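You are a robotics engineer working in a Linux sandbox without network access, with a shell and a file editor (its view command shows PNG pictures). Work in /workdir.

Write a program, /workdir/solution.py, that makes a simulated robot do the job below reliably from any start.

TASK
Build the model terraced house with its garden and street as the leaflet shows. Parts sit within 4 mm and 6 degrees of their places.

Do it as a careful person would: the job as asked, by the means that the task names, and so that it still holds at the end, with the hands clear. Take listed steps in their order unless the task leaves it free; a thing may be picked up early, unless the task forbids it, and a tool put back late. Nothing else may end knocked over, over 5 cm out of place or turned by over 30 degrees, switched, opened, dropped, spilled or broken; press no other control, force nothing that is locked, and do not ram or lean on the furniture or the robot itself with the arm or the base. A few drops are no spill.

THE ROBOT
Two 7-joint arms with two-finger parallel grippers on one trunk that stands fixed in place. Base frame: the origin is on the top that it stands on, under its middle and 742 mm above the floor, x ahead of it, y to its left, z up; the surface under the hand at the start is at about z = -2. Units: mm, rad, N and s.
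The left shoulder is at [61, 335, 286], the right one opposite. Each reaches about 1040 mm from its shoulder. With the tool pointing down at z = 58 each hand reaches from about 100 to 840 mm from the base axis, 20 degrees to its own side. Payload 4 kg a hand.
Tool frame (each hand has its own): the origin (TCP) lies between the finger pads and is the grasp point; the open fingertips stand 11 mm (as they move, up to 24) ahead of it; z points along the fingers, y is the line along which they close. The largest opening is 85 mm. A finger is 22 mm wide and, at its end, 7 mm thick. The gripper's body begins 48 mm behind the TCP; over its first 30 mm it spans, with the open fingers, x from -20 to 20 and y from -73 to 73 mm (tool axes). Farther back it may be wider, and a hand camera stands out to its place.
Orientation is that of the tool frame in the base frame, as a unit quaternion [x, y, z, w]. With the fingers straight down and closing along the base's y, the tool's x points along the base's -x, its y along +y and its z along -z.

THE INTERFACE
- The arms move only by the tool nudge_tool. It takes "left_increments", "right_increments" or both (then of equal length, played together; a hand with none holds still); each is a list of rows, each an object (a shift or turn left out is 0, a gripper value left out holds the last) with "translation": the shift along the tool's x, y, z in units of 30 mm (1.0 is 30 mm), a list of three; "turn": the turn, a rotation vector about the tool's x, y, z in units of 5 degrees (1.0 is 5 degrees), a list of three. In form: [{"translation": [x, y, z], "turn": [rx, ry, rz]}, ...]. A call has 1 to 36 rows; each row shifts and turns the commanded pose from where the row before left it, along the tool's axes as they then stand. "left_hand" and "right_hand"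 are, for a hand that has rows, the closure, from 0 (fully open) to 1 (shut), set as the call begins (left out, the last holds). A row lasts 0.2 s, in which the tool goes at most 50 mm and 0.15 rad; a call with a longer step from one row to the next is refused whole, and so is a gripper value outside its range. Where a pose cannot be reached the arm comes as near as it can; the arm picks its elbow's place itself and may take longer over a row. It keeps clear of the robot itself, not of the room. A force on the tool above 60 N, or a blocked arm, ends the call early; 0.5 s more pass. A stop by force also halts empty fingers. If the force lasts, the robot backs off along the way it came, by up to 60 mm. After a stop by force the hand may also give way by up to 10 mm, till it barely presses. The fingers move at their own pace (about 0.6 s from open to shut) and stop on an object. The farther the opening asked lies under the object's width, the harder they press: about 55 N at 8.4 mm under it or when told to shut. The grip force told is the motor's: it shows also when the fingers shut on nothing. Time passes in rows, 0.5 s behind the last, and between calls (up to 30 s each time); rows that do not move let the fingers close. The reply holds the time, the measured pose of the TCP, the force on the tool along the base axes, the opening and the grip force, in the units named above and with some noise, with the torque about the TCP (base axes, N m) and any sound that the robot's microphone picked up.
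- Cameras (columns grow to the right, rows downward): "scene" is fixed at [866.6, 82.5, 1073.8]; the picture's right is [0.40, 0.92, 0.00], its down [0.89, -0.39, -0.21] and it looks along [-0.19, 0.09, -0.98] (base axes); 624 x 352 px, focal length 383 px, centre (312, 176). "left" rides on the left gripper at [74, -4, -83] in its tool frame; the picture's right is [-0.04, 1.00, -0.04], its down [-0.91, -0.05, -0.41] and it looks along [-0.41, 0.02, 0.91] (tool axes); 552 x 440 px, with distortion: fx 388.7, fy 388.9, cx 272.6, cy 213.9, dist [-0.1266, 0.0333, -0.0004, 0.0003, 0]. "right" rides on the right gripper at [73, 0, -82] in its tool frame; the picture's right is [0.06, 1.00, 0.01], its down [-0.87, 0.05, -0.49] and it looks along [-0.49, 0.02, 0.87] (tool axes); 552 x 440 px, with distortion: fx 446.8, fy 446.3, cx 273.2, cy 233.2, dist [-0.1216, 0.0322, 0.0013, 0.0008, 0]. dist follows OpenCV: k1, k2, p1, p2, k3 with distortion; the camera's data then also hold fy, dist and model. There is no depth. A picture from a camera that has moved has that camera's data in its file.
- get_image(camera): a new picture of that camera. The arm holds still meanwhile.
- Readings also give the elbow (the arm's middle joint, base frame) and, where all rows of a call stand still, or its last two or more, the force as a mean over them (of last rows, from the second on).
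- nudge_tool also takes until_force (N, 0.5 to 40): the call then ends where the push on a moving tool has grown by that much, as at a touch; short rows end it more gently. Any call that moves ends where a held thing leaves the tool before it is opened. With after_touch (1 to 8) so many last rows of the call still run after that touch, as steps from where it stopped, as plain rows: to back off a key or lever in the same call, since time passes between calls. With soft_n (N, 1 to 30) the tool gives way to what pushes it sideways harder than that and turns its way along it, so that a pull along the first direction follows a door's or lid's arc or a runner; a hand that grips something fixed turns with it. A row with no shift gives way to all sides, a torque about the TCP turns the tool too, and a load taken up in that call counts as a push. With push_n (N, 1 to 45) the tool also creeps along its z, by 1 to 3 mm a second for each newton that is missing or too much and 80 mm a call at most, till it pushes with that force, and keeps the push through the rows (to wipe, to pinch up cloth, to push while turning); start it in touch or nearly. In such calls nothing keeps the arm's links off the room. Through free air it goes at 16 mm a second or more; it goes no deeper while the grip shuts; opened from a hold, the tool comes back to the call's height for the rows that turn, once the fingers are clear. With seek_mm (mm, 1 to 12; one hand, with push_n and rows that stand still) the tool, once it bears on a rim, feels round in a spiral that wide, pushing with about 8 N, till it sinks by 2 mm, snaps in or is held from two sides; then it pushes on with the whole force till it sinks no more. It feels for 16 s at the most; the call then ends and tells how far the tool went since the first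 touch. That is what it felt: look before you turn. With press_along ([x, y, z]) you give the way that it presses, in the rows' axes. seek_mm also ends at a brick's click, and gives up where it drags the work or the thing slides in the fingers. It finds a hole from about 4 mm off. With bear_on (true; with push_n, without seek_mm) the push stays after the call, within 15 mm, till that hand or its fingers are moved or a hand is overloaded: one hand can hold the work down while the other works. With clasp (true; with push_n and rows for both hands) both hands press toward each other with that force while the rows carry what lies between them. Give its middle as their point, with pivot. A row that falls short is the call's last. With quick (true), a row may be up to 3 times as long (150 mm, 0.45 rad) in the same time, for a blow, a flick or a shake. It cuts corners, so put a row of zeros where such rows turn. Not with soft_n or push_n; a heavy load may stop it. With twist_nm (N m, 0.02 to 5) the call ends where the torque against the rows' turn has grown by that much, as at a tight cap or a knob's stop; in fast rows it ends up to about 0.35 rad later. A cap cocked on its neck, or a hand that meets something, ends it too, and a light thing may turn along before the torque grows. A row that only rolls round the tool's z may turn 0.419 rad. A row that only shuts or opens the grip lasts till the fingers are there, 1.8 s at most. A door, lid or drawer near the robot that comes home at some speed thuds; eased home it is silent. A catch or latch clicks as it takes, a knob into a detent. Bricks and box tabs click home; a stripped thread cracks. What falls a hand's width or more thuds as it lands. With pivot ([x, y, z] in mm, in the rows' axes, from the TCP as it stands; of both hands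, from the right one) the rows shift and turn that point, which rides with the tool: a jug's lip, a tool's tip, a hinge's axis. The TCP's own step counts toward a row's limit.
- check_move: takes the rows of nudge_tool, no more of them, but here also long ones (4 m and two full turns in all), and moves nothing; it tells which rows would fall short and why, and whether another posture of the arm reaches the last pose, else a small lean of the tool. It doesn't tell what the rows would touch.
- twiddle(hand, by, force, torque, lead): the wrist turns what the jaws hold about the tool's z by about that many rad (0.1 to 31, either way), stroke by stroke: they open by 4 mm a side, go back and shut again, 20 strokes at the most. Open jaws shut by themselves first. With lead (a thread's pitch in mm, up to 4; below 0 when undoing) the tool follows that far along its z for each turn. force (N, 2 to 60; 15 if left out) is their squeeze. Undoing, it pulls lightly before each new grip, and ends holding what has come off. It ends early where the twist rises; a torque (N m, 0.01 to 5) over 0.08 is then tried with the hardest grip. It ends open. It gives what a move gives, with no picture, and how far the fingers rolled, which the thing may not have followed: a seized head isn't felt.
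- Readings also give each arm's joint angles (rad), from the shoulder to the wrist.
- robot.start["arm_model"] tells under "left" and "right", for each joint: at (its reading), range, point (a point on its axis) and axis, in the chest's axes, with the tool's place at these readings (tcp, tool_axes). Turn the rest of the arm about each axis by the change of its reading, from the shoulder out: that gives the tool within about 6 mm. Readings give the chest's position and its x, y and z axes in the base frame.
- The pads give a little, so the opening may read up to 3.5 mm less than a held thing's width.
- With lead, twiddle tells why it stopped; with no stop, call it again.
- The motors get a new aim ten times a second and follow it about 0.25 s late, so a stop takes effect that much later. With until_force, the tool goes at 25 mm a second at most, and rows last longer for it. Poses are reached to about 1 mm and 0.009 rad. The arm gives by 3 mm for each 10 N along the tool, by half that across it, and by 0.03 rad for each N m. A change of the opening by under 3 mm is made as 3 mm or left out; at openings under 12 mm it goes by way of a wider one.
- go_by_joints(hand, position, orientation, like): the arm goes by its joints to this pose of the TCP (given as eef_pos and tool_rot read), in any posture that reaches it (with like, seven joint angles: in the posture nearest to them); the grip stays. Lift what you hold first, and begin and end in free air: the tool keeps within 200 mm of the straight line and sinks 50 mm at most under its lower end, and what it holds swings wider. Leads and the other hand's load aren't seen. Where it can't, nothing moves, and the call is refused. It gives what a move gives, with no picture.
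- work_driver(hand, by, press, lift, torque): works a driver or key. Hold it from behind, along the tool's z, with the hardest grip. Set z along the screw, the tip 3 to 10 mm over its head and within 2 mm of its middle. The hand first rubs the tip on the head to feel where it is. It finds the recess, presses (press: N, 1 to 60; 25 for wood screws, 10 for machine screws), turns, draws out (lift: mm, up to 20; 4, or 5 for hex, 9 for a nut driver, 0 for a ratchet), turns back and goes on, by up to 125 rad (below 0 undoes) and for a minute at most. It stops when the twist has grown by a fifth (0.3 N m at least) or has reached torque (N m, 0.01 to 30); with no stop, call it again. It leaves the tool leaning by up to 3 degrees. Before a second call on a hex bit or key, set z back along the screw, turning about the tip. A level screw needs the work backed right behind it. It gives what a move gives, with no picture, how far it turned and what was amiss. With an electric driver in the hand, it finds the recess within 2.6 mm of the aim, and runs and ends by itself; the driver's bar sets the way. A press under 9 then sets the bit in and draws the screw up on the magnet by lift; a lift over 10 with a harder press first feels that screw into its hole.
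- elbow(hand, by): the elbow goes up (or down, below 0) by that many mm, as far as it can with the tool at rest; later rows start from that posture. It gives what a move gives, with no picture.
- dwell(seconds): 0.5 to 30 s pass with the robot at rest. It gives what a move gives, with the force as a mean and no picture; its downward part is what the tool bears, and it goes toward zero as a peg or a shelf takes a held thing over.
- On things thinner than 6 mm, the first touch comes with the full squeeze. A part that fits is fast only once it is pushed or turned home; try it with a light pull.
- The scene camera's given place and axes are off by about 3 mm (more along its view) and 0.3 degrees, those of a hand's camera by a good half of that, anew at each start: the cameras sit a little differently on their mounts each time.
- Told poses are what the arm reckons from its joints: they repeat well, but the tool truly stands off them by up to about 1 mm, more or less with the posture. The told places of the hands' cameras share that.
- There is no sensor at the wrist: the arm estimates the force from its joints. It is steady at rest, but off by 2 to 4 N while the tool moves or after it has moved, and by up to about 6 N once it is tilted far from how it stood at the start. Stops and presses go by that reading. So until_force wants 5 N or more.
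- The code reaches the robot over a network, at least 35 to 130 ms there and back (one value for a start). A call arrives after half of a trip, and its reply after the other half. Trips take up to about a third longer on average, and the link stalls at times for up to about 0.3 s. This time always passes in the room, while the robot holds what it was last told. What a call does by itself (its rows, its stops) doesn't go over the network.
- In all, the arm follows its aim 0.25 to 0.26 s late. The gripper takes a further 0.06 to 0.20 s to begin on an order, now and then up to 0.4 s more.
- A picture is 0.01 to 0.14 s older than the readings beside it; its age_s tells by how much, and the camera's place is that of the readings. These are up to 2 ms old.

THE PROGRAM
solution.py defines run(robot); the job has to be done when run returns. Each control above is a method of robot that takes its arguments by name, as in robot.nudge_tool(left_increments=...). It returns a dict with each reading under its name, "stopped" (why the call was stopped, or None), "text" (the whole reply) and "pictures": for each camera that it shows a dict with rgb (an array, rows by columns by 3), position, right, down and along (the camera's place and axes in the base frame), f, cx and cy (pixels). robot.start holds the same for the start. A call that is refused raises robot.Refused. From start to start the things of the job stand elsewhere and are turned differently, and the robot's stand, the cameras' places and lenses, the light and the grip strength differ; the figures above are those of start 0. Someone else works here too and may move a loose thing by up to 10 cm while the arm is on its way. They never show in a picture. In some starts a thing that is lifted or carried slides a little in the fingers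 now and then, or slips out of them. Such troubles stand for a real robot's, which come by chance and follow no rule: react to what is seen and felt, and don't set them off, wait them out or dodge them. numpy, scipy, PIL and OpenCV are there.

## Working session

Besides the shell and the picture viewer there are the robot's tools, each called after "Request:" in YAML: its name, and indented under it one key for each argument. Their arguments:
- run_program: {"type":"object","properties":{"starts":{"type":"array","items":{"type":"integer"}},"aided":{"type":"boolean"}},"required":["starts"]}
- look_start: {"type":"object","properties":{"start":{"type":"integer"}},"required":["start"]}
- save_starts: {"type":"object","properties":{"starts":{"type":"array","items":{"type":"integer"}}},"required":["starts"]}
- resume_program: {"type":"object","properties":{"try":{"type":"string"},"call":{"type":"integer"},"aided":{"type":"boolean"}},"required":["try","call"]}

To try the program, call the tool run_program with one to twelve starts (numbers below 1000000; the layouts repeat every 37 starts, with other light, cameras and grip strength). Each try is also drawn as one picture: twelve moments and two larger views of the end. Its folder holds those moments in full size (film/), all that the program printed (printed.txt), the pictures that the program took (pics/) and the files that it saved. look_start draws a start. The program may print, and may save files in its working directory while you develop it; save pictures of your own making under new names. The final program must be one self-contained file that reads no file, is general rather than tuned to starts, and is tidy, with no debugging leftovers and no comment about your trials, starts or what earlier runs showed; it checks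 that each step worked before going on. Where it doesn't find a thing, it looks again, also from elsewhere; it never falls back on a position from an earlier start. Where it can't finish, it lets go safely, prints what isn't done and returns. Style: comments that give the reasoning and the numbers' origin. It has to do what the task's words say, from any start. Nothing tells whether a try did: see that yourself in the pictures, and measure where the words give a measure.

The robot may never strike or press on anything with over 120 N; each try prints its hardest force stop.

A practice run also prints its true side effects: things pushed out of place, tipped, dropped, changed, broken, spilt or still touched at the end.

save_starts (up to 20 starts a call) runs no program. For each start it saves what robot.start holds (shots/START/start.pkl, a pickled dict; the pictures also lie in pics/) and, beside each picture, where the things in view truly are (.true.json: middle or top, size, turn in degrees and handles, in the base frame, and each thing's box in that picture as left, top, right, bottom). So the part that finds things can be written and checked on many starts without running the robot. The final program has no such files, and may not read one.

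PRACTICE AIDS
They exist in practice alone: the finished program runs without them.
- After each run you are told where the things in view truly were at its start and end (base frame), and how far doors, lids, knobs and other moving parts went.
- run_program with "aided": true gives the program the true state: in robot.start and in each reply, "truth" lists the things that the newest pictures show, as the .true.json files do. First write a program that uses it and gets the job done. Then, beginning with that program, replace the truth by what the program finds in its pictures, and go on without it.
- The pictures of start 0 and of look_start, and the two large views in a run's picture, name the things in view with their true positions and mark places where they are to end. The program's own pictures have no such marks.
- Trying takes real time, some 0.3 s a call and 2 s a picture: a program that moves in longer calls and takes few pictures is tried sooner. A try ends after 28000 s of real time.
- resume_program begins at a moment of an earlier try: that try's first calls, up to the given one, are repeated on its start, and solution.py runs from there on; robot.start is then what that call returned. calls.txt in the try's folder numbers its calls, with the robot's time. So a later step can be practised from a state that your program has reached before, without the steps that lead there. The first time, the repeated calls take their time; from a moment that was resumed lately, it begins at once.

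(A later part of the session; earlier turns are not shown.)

Request:
run_program:
  starts: [22,23,24,25,26,27,28,29,30,31,32,33]

```text
start 22: the program ran to its end; ended at 1506 s after 886 calls; force stops 0; side effects: none; picture: runs/032_start22/film.png
truly, at the start (base frame, mm): model house plot middle [522.0, 149.0, 67.0], turned 81.0 degrees; yard wall middle [549.0, -75.0, 30.0], turned -86.0 degrees; front door wall middle [638.0, -59.0, 30.0], turned 95.0 degrees; two window wall middle [435.0, -77.0, 30.0], turned 95.0 degrees; two window wall middle [518.0, -55.0, 30.0], turned -80.0 degrees; plain brick wall middle [583.0, -204.0, 30.0], turned -85.0 degrees; plain brick wall middle [638.0, -206.0, 30.0], turned -88.0 degrees; plain brick wall middle [464.0, -206.0, 30.0], turned -73.0 degrees; plain brick wall middle [501.0, -209.0, 30.0], turned -80.0 degrees; bay window middle [548.0, 297.0, 21.0], turned -69.0 degrees; bay roof middle [600.0, 330.0, 5.0], turned -113.0 degrees; slate roof middle [448.0, 381.0, 41.0], turned 8.0 degrees; chimney stack middle [546.0, 503.0, 11.0], turned 139.0 degrees; chimney pot middle [633.0, 364.0, 9.0], turned -66.0 degrees; chimney pot middle [647.0, 394.0, 9.0], turned 164.0 degrees; tiled path middle [654.0, 562.0, 4.0], turned 73.0 degrees
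truly, at the end (base frame, mm): model house plot middle [522.0, 148.0, 67.0], turned 81.0 degrees; front door wall middle [531.0, 147.0, 42.0], turned 81.0 degrees; two window wall middle [532.0, 147.0, 103.0], turned 81.0 degrees; bay window middle [550.0, 169.0, 33.0], turned 81.0 degrees; bay roof middle [551.0, 170.0, 59.0], turned 81.0 degrees; slate roof middle [486.0, 154.0, 169.0], turned 81.0 degrees; chimney stack middle [477.0, 92.0, 189.0], turned 81.0 degrees; chimney pot middle [465.0, 94.0, 209.0], turned -69.0 degrees; chimney pot middle [486.0, 90.0, 209.0], turned 114.0 degrees; tiled path middle [550.0, 112.0, 16.0], turned 81.0 degrees; garden railing middle [584.0, 158.0, 26.0], turned -100.0 degrees; garden railing middle [569.0, 61.0, 26.0], turned 81.0 degrees; street lamp middle [619.0, 192.0, 49.0], turned -19.0 degrees; pillar box middle [598.0, 56.0, 29.0], turned -153.0 degrees; garden tree middle [579.0, 236.0, 44.0], turned -108.0 degrees
The house is built.

start 23: the program ran to its end; ended at 1590 s after 911 calls; force stops 0; side effects: none; picture: runs/032_start23/film.png
truly, at the start (base frame, mm): model house plot middle [542.0, 166.0, 77.0], turned 87.0 degrees; yard wall middle [586.0, -43.0, 38.0], turned -91.0 degrees; front door wall middle [654.0, -27.0, 38.0], turned -97.0 degrees; two window wall middle [443.0, -49.0, 38.0], turned -100.0 degrees; two window wall middle [517.0, -47.0, 38.0], turned -81.0 degrees; plain brick wall middle [610.0, -182.0, 38.0], turned -87.0 degrees; plain brick wall middle [693.0, -180.0, 38.0], turned -85.0 degrees; plain brick wall middle [468.0, -188.0, 38.0], turned -87.0 degrees; plain brick wall middle [523.0, -201.0, 38.0], turned -74.0 degrees; bay window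 middle [596.0, 314.0, 29.0], turned -13.0 degrees; bay roof middle [594.0, 396.0, 12.0], turned 162.0 degrees; slate roof middle [464.0, 423.0, 49.0], turned 98.0 degrees; chimney stack middle [604.0, 495.0, 18.0], turned 143.0 degrees; chimney pot middle [698.0, -68.0, 16.0], turned 81.0 degrees; tiled path middle [523.0, 630.0, 8.0], turned -45.0 degrees; garden railing middle [644.0, 435.0, 22.0], turned 69.0 degrees
truly, at the end (base frame, mm): model house plot middle [541.0, 166.0, 77.0], turned 87.0 degrees; front door wall middle [552.0, 165.0, 50.0], turned 87.0 degrees; plain brick wall middle [506.0, 237.0, 114.0], turned 177.0 degrees; plain brick wall middle [506.0, 236.0, 50.0], turned 177.0 degrees; bay window middle [568.0, 191.0, 41.0], turned 87.0 degrees; bay roof middle [569.0, 190.0, 69.0], turned 87.0 degrees; slate roof middle [503.0, 167.0, 183.0], turned 87.0 degrees; chimney stack middle [499.0, 101.0, 204.0], turned 87.0 degrees; chimney pot middle [488.0, 102.0, 225.0], turned -94.0 degrees; chimney pot middle [509.0, 101.0, 225.0], turned 153.0 degrees; tiled path middle [575.0, 131.0, 23.0], turned 87.0 degrees; garden railing middle [605.0, 182.0, 33.0], turned -93.0 degrees; garden railing middle [599.0, 80.0, 33.0], turned 87.0 degrees; street lamp middle [637.0, 221.0, 58.0], turned -67.0 degrees; pillar box middle [630.0, 77.0, 37.0], turned -89.0 degrees; garden tree middle [591.0, 263.0, 53.0], turned 167.0 degrees
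The house is built.

start 24: the program ran to its end; ended at 1408 s after 846 calls; force stops 0; side effects: none; picture: runs/032_start24/film.png
truly, at the start (base frame, mm): model house plot middle [456.0, 83.0, 72.0], turned 89.0 degrees; yard wall middle [403.0, -115.0, 34.0], turned 97.0 degrees; front door wall middle [457.0, -121.0, 34.0], turned -85.0 degrees; two window wall middle [526.0, -115.0, 34.0], turned 95.0 degrees; two window wall middle [576.0, -111.0, 34.0], turned -103.0 degrees; plain brick wall middle [523.0, -283.0, 34.0], turned -92.0 degrees; plain brick wall middle [591.0, -245.0, 34.0], turned -96.0 degrees; plain brick wall middle [378.0, -262.0, 34.0], turned -78.0 degrees; plain brick wall middle [454.0, -263.0, 34.0], turned -79.0 degrees; bay window middle [627.0, 383.0, 25.0], turned 103.0 degrees; bay roof middle [608.0, 277.0, 8.0], turned -102.0 degrees; slate roof middle [335.0, 304.0, 45.0], turned 21.0 degrees; chimney stack middle [310.0, 401.0, 14.0], turned -151.0 degrees; chimney pot middle [554.0, -113.0, 12.0], turned -125.0 degrees; chimney pot middle [607.0, 184.0, 12.0], turned 79.0 degrees; tiled path middle [371.0, 527.0, 5.0], turned -30.0 degrees
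truly, at the end (base frame, mm): model house plot middle [456.0, 83.0, 72.0], turned 89.0 degrees; front door wall middle [466.0, 82.0, 46.0], turned 89.0 degrees; two window wall middle [466.0, 83.0, 108.0], turned 89.0 degrees; plain brick wall middle [417.0, 17.0, 46.0], turned 179.0 degrees; bay window middle [482.0, 109.0, 36.0], turned 89.0 degrees; bay roof middle [483.0, 108.0, 64.0], turned 89.0 degrees; slate roof middle [418.0, 83.0, 176.0], turned 89.0 degrees; chimney stack middle [416.0, 19.0, 196.0], turned 89.0 degrees; chimney pot middle [406.0, 19.0, 217.0], turned 64.0 degrees; chimney pot middle [427.0, 18.0, 217.0], turned 67.0 degrees; tiled path middle [491.0, 50.0, 19.0], turned 89.0 degrees; garden railing middle [516.0, 1.0, 29.0], turned 89.0 degrees; garden railing middle [518.0, 101.0, 29.0], turned 89.0 degrees; street lamp middle [548.0, 141.0, 53.0], turned 61.0 degrees; pillar box middle [546.0, -1.0, 33.0], turned -163.0 degrees; garden tree middle [501.0, 180.0, 48.0], turned -142.0 degrees
The house is built.

start 25: the program ran to its end; ended at 1443 s after 844 calls; force stops 0; side effects: none; picture: runs/032_start25/film.png
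truly, at the start (base frame, mm): model house plot middle [480.0, 72.0, 75.0], turned 92.0 degrees; yard wall middle [438.0, -131.0, 38.0], turned 77.0 degrees; front door wall middle [572.0, -183.0, 38.0], turned -95.0 degrees; two window wall middle [504.0, -158.0, 38.0], turned -91.0 degrees; two window wall middle [366.0, -125.0, 38.0], turned -101.0 degrees; plain brick wall middle [493.0, -279.0, 38.0], turned -100.0 degrees; plain brick wall middle [574.0, -301.0, 38.0], turned -95.0 degrees; plain brick wall middle [355.0, -297.0, 38.0], turned -93.0 degrees; plain brick wall middle [437.0, -290.0, 38.0], turned -95.0 degrees; bay window middle [669.0, 64.0, 29.0], turned -176.0 degrees; bay roof middle [564.0, 319.0, 12.0], turned 75.0 degrees; slate roof middle [384.0, 297.0, 48.0], turned 175.0 degrees; chimney stack middle [612.0, 392.0, 18.0], turned -39.0 degrees; chimney pot middle [604.0, -248.0, 16.0], turned -144.0 degrees; chimney pot middle [618.0, -70.0, 16.0], turned -159.0 degrees; tiled path middle [476.0, 499.0, 8.0], turned 59.0 degrees
truly, at the end (base frame, mm): model house plot middle [481.0, 72.0, 75.0], turned 93.0 degrees; front door wall middle [490.0, 72.0, 49.0], turned 93.0 degrees; two window wall middle [490.0, 73.0, 112.0], turned 93.0 degrees; plain brick wall middle [445.0, 3.0, 49.0], turned -177.0 degrees; bay window middle [504.0, 99.0, 40.0], turned 93.0 degrees; bay roof middle [504.0, 99.0, 68.0], turned 92.0 degrees; slate roof middle [443.0, 71.0, 179.0], turned 92.0 degrees; chimney stack middle [446.0, 7.0, 199.0], turned -87.0 degrees; chimney pot middle [435.0, 6.0, 220.0], turned -171.0 degrees; chimney pot middle [457.0, 7.0, 220.0], turned 34.0 degrees; tiled path middle [516.0, 41.0, 23.0], turned 93.0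 degrees; garden railing middle [541.0, 94.0, 33.0], turned 92.0 degrees; garden railing middle [546.0, -5.0, 33.0], turned 93.0 degrees; street lamp middle [568.0, 135.0, 57.0], turned -6.0 degrees; pillar box middle [575.0, -5.0, 37.0], turned -17.0 degrees; garden tree middle [519.0, 171.0, 52.0], turned -142.0 degrees
The house is built.

start 26: the program ran to its end; ended at 2226 s after 1322 calls; force stops 0; side effects: none; picture: runs/032_start26/film.png
truly, at the start (base frame, mm): model house plot middle [536.0, 78.0, 73.0], turned -1.0 degrees; yard wall middle [591.0, -134.0, 37.0], turned -79.0 degrees; front door wall middle [462.0, -123.0, 37.0], turned 91.0 degrees; two window wall middle [673.0, -117.0, 37.0], turned 92.0 degrees; two window wall middle [556.0, -104.0, 37.0], turned 97.0 degrees; plain brick wall middle [610.0, -256.0, 37.0], turned -88.0 degrees; plain brick wall middle [653.0, -262.0, 37.0], turned 101.0 degrees; plain brick wall middle [461.0, -281.0, 37.0], turned -80.0 degrees; plain brick wall middle [554.0, -245.0, 37.0], turned -87.0 degrees; bay window middle [463.0, 476.0, 28.0], turned 22.0 degrees; bay roof middle [726.0, 351.0, 12.0], turned -172.0 degrees; slate roof middle [514.0, 295.0, 47.0], turned -126.0 degrees; chimney stack middle [626.0, 348.0, 18.0], turned 136.0 degrees; chimney pot middle [692.0, 164.0, 16.0], turned -114.0 degrees; chimney pot middle [715.0, 228.0, 16.0], turned 116.0 degrees; tiled path middle [545.0, 614.0, 4.0], turned -76.0 degrees
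truly, at the end (base frame, mm): model house plot middle [536.0, 78.0, 73.0], turned -1.0 degrees; front door wall middle [536.0, 69.0, 48.0], turned -1.0 degrees; two window wall middle [536.0, 68.0, 108.0], turned 179.0 degrees; plain brick wall middle [602.0, 115.0, 48.0], turned -91.0 degrees; bay window middle [560.0, 54.0, 39.0], turned 1.0 degrees; bay roof middle [561.0, 53.0, 66.0], turned 1.0 degrees; slate roof middle [536.0, 113.0, 173.0], turned 0.0 degrees; chimney stack middle [473.0, 113.0, 193.0], turned -1.0 degrees; chimney pot middle [474.0, 104.0, 213.0], turned -105.0 degrees; chimney pot middle [474.0, 123.0, 213.0], turned 12.0 degrees; tiled path middle [504.0, 45.0, 23.0], turned -1.0 degrees; garden railing middle [553.0, 18.0, 32.0], turned 179.0 degrees; garden railing middle [458.0, 19.0, 32.0], turned 179.0 degrees; street lamp middle [592.0, -10.0, 56.0], turned 63.0 degrees; pillar box middle [456.0, -10.0, 36.0], turned -48.0 degrees; garden tree middle [630.0, 36.0, 50.0], turned 35.0 degrees
The house is built.

start 27: the program ran to its end; ended at 1672 s after 1027 calls; force stops 0; side effects: none; picture: runs/032_start27/film.png
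truly, at the start (base frame, mm): model house plot middle [543.0, 43.0, 68.0], turned 88.0 degrees; yard wall middle [635.0, -164.0, 31.0], turned -96.0 degrees; front door wall middle [497.0, -146.0, 31.0], turned 90.0 degrees; two window wall middle [458.0, -145.0, 31.0], turned -92.0 degrees; two window wall middle [558.0, -180.0, 31.0], turned 75.0 degrees; plain brick wall middle [575.0, -311.0, 31.0], turned -92.0 degrees; plain brick wall middle [633.0, -308.0, 31.0], turned -91.0 degrees; plain brick wall middle [415.0, -314.0, 31.0], turned -108.0 degrees; plain brick wall middle [519.0, -312.0, 31.0], turned -95.0 degrees; bay window middle [655.0, 202.0, 22.0], turned -83.0 degrees; bay roof middle [612.0, 256.0, 5.0], turned 23.0 degrees; slate roof middle [493.0, 279.0, 41.0], turned 157.0 degrees; chimney stack middle [600.0, 370.0, 11.0], turned 60.0 degrees; chimney pot middle [592.0, 180.0, 9.0], turned 106.0 degrees; chimney pot middle [709.0, 143.0, 9.0], turned -105.0 degrees; tiled path middle [709.0, 437.0, 4.0], turned 126.0 degrees
truly, at the end (base frame, mm): model house plot middle [543.0, 44.0, 68.0], turned 88.0 degrees; front door wall middle [552.0, 44.0, 42.0], turned 88.0 degrees; two window wall middle [552.0, 44.0, 104.0], turned 89.0 degrees; plain brick wall middle [506.0, 112.0, 42.0], turned -2.0 degrees; bay window middle [569.0, 69.0, 33.0], turned 88.0 degrees; bay roof middle [570.0, 68.0, 60.0], turned 88.0 degrees; slate roof middle [505.0, 44.0, 171.0], turned 88.0 degrees; chimney stack middle [504.0, -20.0, 192.0], turned 88.0 degrees; chimney pot middle [493.0, -20.0, 212.0], turned 174.0 degrees; chimney pot middle [513.0, -20.0, 212.0], turned 145.0 degrees; tiled path middle [576.0, 11.0, 16.0], turned -92.0 degrees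; garden railing middle [601.0, -38.0, 26.0], turned -92.0 degrees; garden railing middle [605.0, 61.0, 26.0], turned -92.0 degrees; street lamp middle [634.0, 100.0, 50.0], turned -123.0 degrees; pillar box middle [631.0, -41.0, 29.0], turned 124.0 degrees; garden tree middle [589.0, 140.0, 44.0], turned 46.0 degrees
The house is built.

start 28: the program ran to its end; ended at 1528 s after 880 calls; force stops 0; side effects: none; picture: runs/032_start28/film.png
truly, at the start (base frame, mm): model house plot middle [547.0, 125.0, 73.0], turned 84.0 degrees; yard wall middle [479.0, -82.0, 35.0], turned -110.0 degrees; front door wall middle [583.0, -95.0, 35.0], turned -96.0 degrees; two window wall middle [641.0, -111.0, 35.0], turned -96.0 degrees; two window wall middle [434.0, -88.0, 35.0], turned -96.0 degrees; plain brick wall middle [529.0, -248.0, 35.0], turned -112.0 degrees; plain brick wall middle [599.0, -237.0, 35.0], turned -89.0 degrees; plain brick wall middle [438.0, -218.0, 35.0], turned -107.0 degrees; plain brick wall middle [504.0, -236.0, 35.0], turned -106.0 degrees; bay window middle [715.0, 156.0, 26.0], turned 31.0 degrees; bay roof middle [629.0, 327.0, 9.0], turned 25.0 degrees; slate roof middle [511.0, 359.0, 46.0], turned 76.0 degrees; chimney stack middle [641.0, 418.0, 16.0], turned -128.0 degrees; chimney pot middle [686.0, 9.0, 13.0], turned -56.0 degrees; chimney pot middle [704.0, 103.0, 13.0], turned 155.0 degrees; tiled path middle [601.0, 588.0, 1.0], turned 20.0 degrees
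truly, at the end (base frame, mm): model house plot middle [546.0, 124.0, 73.0], turned 84.0 degrees; front door wall middle [556.0, 123.0, 47.0], turned 84.0 degrees; two window wall middle [556.0, 124.0, 110.0], turned 84.0 degrees; bay window middle [573.0, 147.0, 38.0], turned 84.0 degrees; bay roof middle [574.0, 148.0, 65.0], turned 85.0 degrees; slate roof middle [508.0, 128.0, 177.0], turned 84.0 degrees; chimney stack middle [502.0, 63.0, 198.0], turned -96.0 degrees; chimney pot middle [491.0, 65.0, 218.0], turned -50.0 degrees; chimney pot middle [512.0, 62.0, 218.0], turned -149.0 degrees; tiled path middle [577.0, 88.0, 21.0], turned -96.0 degrees; garden railing middle [610.0, 138.0, 31.0], turned -95.0 degrees; garden railing middle [600.0, 38.0, 31.0], turned 84.0 degrees; street lamp middle [643.0, 175.0, 55.0], turned -78.0 degrees; pillar box middle [629.0, 34.0, 34.0], turned -14.0 degrees; garden tree middle [599.0, 218.0, 49.0], turned 24.0 degrees; small blue t-shirt middle [245.0, 598.0, 28.0], its own corners (two of the hem, then the upper outer ends) [[249.0, 678.0, -2.0], [250.0, 605.0, -2.0], [142.0, 561.0, -3.0], [328.0, 644.0, -3.0]], the middle of its top edge [213.0, 518.0, 1.0], 21% lying open
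The house is built.

start 29: the program ran to its end; ended at 1563 s after 995 calls; force stops 0; side effects: none; picture: runs/032_start29/film.png
truly, at the start (base frame, mm): model house plot middle [542.0, -4.0, 68.0], turned 86.0 degrees; yard wall middle [557.0, -207.0, 32.0], turned -95.0 degrees; front door wall middle [607.0, -212.0, 32.0], turned -102.0 degrees; two window wall middle [404.0, -184.0, 32.0], turned -85.0 degrees; two window wall middle [472.0, -198.0, 32.0], turned -96.0 degrees; plain brick wall middle [533.0, -360.0, 32.0], turned -92.0 degrees; plain brick wall middle [627.0, -342.0, 32.0], turned -85.0 degrees; plain brick wall middle [423.0, -337.0, 32.0], turned -99.0 degrees; plain brick wall middle [459.0, -331.0, 32.0], turned -104.0 degrees; bay window middle [712.0, 65.0, 23.0], turned -9.0 degrees; bay roof middle [533.0, 186.0, 6.0], turned -34.0 degrees; slate roof middle [418.0, 236.0, 42.0], turned -176.0 degrees; chimney stack middle [609.0, 296.0, 12.0], turned -117.0 degrees; chimney pot middle [594.0, 228.0, 10.0], turned 134.0 degrees; chimney pot middle [521.0, -193.0, 10.0], turned -40.0 degrees; tiled path middle [733.0, 308.0, 6.0], turned -112.0 degrees
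truly, at the end (base frame, mm): model house plot middle [542.0, -4.0, 68.0], turned 86.0 degrees; front door wall middle [552.0, -4.0, 43.0], turned 86.0 degrees; plain brick wall middle [501.0, -67.0, 43.0], turned 176.0 degrees; plain brick wall middle [509.0, 64.0, 104.0], turned 176.0 degrees; plain brick wall middle [510.0, 64.0, 43.0], turned 176.0 degrees; bay window middle [567.0, 20.0, 34.0], turned 86.0 degrees; bay roof middle [569.0, 20.0, 61.0], turned 87.0 degrees; slate roof middle [506.0, -3.0, 170.0], turned 86.0 degrees; chimney stack middle [503.0, -65.0, 190.0], turned -94.0 degrees; chimney pot middle [492.0, -65.0, 210.0], turned 23.0 degrees; chimney pot middle [512.0, -66.0, 210.0], turned -33.0 degrees; tiled path middle [574.0, -38.0, 17.0], turned 86.0 degrees; garden railing middle [604.0, 11.0, 27.0], turned -94.0 degrees; garden railing middle [597.0, -86.0, 27.0], turned -93.0 degrees; street lamp middle [635.0, 49.0, 50.0], turned 30.0 degrees; pillar box middle [627.0, -90.0, 30.0], turned 35.0 degrees
The house is built.

start 30: the program ran to its end; ended at 1500 s after 919 calls; force stops 0; side effects: none; picture: runs/032_start30/film.png
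truly, at the start (base frame, mm): model house plot middle [539.0, 113.0, 67.0], turned -93.0 degrees; yard wall middle [671.0, -90.0, 30.0], turned 88.0 degrees; front door wall middle [482.0, -77.0, 30.0], turned -97.0 degrees; two window wall middle [581.0, -86.0, 30.0], turned 79.0 degrees; two window wall middle [512.0, -78.0, 30.0], turned -92.0 degrees; plain brick wall middle [596.0, -229.0, 30.0], turned -92.0 degrees; plain brick wall middle [644.0, -237.0, 30.0], turned -92.0 degrees; plain brick wall middle [438.0, -220.0, 30.0], turned -101.0 degrees; plain brick wall middle [545.0, -220.0, 30.0], turned -101.0 degrees; bay window middle [639.0, 309.0, 21.0], turned -145.0 degrees; bay roof middle [610.0, 363.0, 4.0], turned 158.0 degrees; slate roof middle [476.0, 336.0, 41.0], turned -90.0 degrees; chimney stack middle [577.0, 448.0, 10.0], turned -68.0 degrees; chimney pot middle [572.0, 253.0, 8.0], turned 67.0 degrees; chimney pot middle [567.0, 299.0, 8.0], turned -65.0 degrees; tiled path middle [733.0, 471.0, 4.0], turned -72.0 degrees
truly, at the end (base frame, mm): model house plot middle [541.0, 113.0, 67.0], turned -93.0 degrees; yard wall middle [628.0, 109.0, 42.0], turned 87.0 degrees; plain brick wall middle [576.0, 44.0, 42.0], turned -3.0 degrees; slate roof middle [579.0, 112.0, 171.0], turned -93.0 degrees; chimney stack middle [582.0, 176.0, 192.0], turned 87.0 degrees; chimney pot middle [593.0, 176.0, 213.0], turned -16.0 degrees; chimney pot middle [571.0, 177.0, 213.0], turned -71.0 degrees; tiled path middle [508.0, 147.0, 15.0], turned -93.0 degrees; garden railing middle [483.0, 196.0, 25.0], turned -93.0 degrees; garden railing middle [478.0, 97.0, 25.0], turned -92.0 degrees; street lamp middle [448.0, 58.0, 49.0], turned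 -4.0 degrees; pillar box middle [453.0, 198.0, 29.0], turned -149.0 degrees; garden tree middle [492.0, 17.0, 44.0], turned -64.0 degrees; small blue t-shirt middle [225.0, 589.0, 23.0], its own corners (two of the hem, then the upper outer ends) [[224.0, 668.0, -8.0], [229.0, 595.0, -8.0], [125.0, 543.0, -8.0], [304.0, 640.0, -8.0]], the middle of its top edge [199.0, 506.0, -4.0], 21% lying open
The house is built.

start 31: the program ran to its end; ended at 1502 s after 953 calls; force stops 0; side effects: none; picture: runs/032_start31/film.png
truly, at the start (base frame, mm): model house plot middle [549.0, 94.0, 70.0], turned 97.0 degrees; yard wall middle [519.0, -123.0, 33.0], turned 83.0 degrees; front door wall middle [458.0, -151.0, 33.0], turned -86.0 degrees; two window wall middle [647.0, -135.0, 33.0], turned -93.0 degrees; two window wall middle [603.0, -132.0, 33.0], turned 93.0 degrees; plain brick wall middle [593.0, -276.0, 33.0], turned -75.0 degrees; plain brick wall middle [696.0, -256.0, 33.0], turned -100.0 degrees; plain brick wall middle [491.0, -275.0, 33.0], turned -98.0 degrees; plain brick wall middle [560.0, -261.0, 33.0], turned -76.0 degrees; bay window middle [692.0, 316.0, 25.0], turned -90.0 degrees; bay roof middle [423.0, 485.0, 7.0], turned -2.0 degrees; slate roof middle [413.0, 306.0, 44.0], turned -74.0 degrees; chimney stack middle [518.0, 404.0, 14.0], turned -112.0 degrees; chimney pot middle [618.0, 262.0, 12.0], turned 72.0 degrees; chimney pot middle [568.0, -87.0, 12.0], turned -13.0 degrees; tiled path middle [483.0, 588.0, 0.0], turned 96.0 degrees
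truly, at the end (base frame, mm): model house plot middle [550.0, 94.0, 70.0], turned 97.0 degrees; front door wall middle [560.0, 95.0, 45.0], turned 97.0 degrees; two window wall middle [560.0, 94.0, 106.0], turned -83.0 degrees; plain brick wall middle [504.0, 154.0, 106.0], turned -173.0 degrees; plain brick wall middle [505.0, 155.0, 45.0], turned 7.0 degrees; plain brick wall middle [520.0, 24.0, 45.0], turned -173.0 degrees; bay window middle [570.0, 121.0, 36.0], turned 97.0 degrees; bay roof middle [572.0, 122.0, 63.0], turned 97.0 degrees; slate roof middle [514.0, 88.0, 172.0], turned 97.0 degrees; chimney stack middle [522.0, 26.0, 192.0], turned -82.0 degrees; chimney pot middle [532.0, 27.0, 212.0], turned 61.0 degrees; chimney pot middle [512.0, 25.0, 212.0], turned 8.0 degrees; tiled path middle [587.0, 66.0, 19.0], turned -83.0 degrees; garden railing middle [619.0, 23.0, 29.0], turned 97.0 degrees; garden railing middle [607.0, 120.0, 29.0], turned 97.0 degrees; street lamp middle [630.0, 162.0, 52.0], turned -85.0 degrees
The house is built.

start 32: the program ran to its end; ended at 1402 s after 845 calls; force stops 0; side effects: none; picture: runs/032_start32/film.png
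truly, at the start (base frame, mm): model house plot middle [556.0, 34.0, 69.0], turned 85.0 degrees; yard wall middle [494.0, -153.0, 31.0], turned -113.0 degrees; front door wall middle [629.0, -200.0, 31.0], turned -88.0 degrees; two window wall middle [425.0, -175.0, 31.0], turned -93.0 degrees; two window wall middle [578.0, -181.0, 31.0], turned -95.0 degrees; plain brick wall middle [544.0, -324.0, 31.0], turned -79.0 degrees; plain brick wall middle [650.0, -319.0, 31.0], turned -88.0 degrees; plain brick wall middle [414.0, -332.0, 31.0], turned -80.0 degrees; plain brick wall middle [497.0, -316.0, 31.0], turned -95.0 degrees; bay window middle [705.0, 289.0, 22.0], turned 141.0 degrees; bay roof middle [712.0, 125.0, 6.0], turned 167.0 degrees; slate roof middle [534.0, 256.0, 42.0], turned 161.0 degrees; chimney stack middle [639.0, 369.0, 12.0], turned 173.0 degrees; chimney pot middle [525.0, -215.0, 9.0], turned -5.0 degrees; chimney pot middle [525.0, -174.0, 9.0], turned -107.0 degrees; tiled path middle [742.0, 406.0, 5.0], turned -117.0 degrees
truly, at the end (base frame, mm): model house plot middle [556.0, 34.0, 69.0], turned 85.0 degrees; front door wall middle [566.0, 32.0, 43.0], turned 85.0 degrees; two window wall middle [566.0, 33.0, 105.0], turned 85.0 degrees; plain brick wall middle [511.0, -29.0, 105.0], turned 175.0 degrees; plain brick wall middle [512.0, -29.0, 43.0], turned 175.0 degrees; bay window middle [583.0, 57.0, 34.0], turned 84.0 degrees; bay roof middle [584.0, 57.0, 61.0], turned 86.0 degrees; slate roof middle [519.0, 37.0, 172.0], turned 85.0 degrees; chimney stack middle [512.0, -27.0, 192.0], turned 85.0 degrees; chimney pot middle [523.0, -28.0, 213.0], turned 28.0 degrees; chimney pot middle [502.0, -26.0, 213.0],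 turned 64.0 degrees; tiled path middle [588.0, -2.0, 17.0], turned 84.0 degrees; garden railing middle [609.0, -52.0, 27.0], turned -96.0 degrees; garden railing middle [619.0, 47.0, 27.0], turned -95.0 degrees; street lamp middle [651.0, 85.0, 51.0], turned -106.0 degrees; pillar box middle [639.0, -55.0, 30.0], turned 85.0 degrees
The house is built.

start 33: the program ran to its end; ended at 1514 s after 944 calls; force stops 0; side effects: none; picture: runs/032_start33/film.png
truly, at the start (base frame, mm): model house plot middle [512.0, 59.0, 70.0], turned 15.0 degrees; yard wall middle [505.0, -121.0, 34.0], turned 83.0 degrees; front door wall middle [645.0, -113.0, 34.0], turned -98.0 degrees; two window wall middle [459.0, -136.0, 34.0], turned -87.0 degrees; two window wall middle [606.0, -116.0, 34.0], turned 98.0 degrees; plain brick wall middle [589.0, -259.0, 34.0], turned -89.0 degrees; plain brick wall middle [648.0, -272.0, 34.0], turned -74.0 degrees; plain brick wall middle [449.0, -274.0, 34.0], turned -89.0 degrees; plain brick wall middle [553.0, -256.0, 34.0], turned -70.0 degrees; bay window middle [577.0, 242.0, 25.0], turned -137.0 degrees; bay roof middle [663.0, 311.0, 9.0], turned -89.0 degrees; slate roof middle [473.0, 275.0, 44.0], turned -10.0 degrees; chimney stack middle [413.0, 429.0, 15.0], turned -142.0 degrees; chimney pot middle [685.0, -151.0, 12.0], turned -150.0 degrees; chimney pot middle [653.0, 162.0, 12.0], turned 114.0 degrees; tiled path middle [587.0, 484.0, 8.0], turned 160.0 degrees
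truly, at the end (base frame, mm): model house plot middle [510.0, 60.0, 70.0], turned 14.0 degrees; front door wall middle [512.0, 51.0, 45.0], turned 14.0 degrees; two window wall middle [513.0, 51.0, 105.0], turned 14.0 degrees; plain brick wall middle [563.0, 111.0, 45.0], turned 104.0 degrees; bay window middle [540.0, 43.0, 36.0], turned 15.0 degrees; bay roof middle [540.0, 42.0, 62.0], turned 14.0 degrees; slate roof middle [500.0, 95.0, 170.0], turned 15.0 degrees; chimney stack middle [440.0, 79.0, 190.0], turned -165.0 degrees; chimney pot middle [438.0, 89.0, 210.0], turned -67.0 degrees; chimney pot middle [443.0, 69.0, 210.0], turned 118.0 degrees; tiled path middle [488.0, 19.0, 19.0], turned 15.0 degrees; garden railing middle [543.0, 7.0, 29.0], turned 15.0 degrees; garden railing middle [450.0, -17.0, 29.0], turned 14.0 degrees; street lamp middle [588.0, -10.0, 52.0], turned 179.0 degrees; pillar box middle [456.0, -45.0, 32.0], turned -104.0 degrees; garden tree middle [612.0, 43.0, 47.0], turned -101.0 degrees
The house is built.
```

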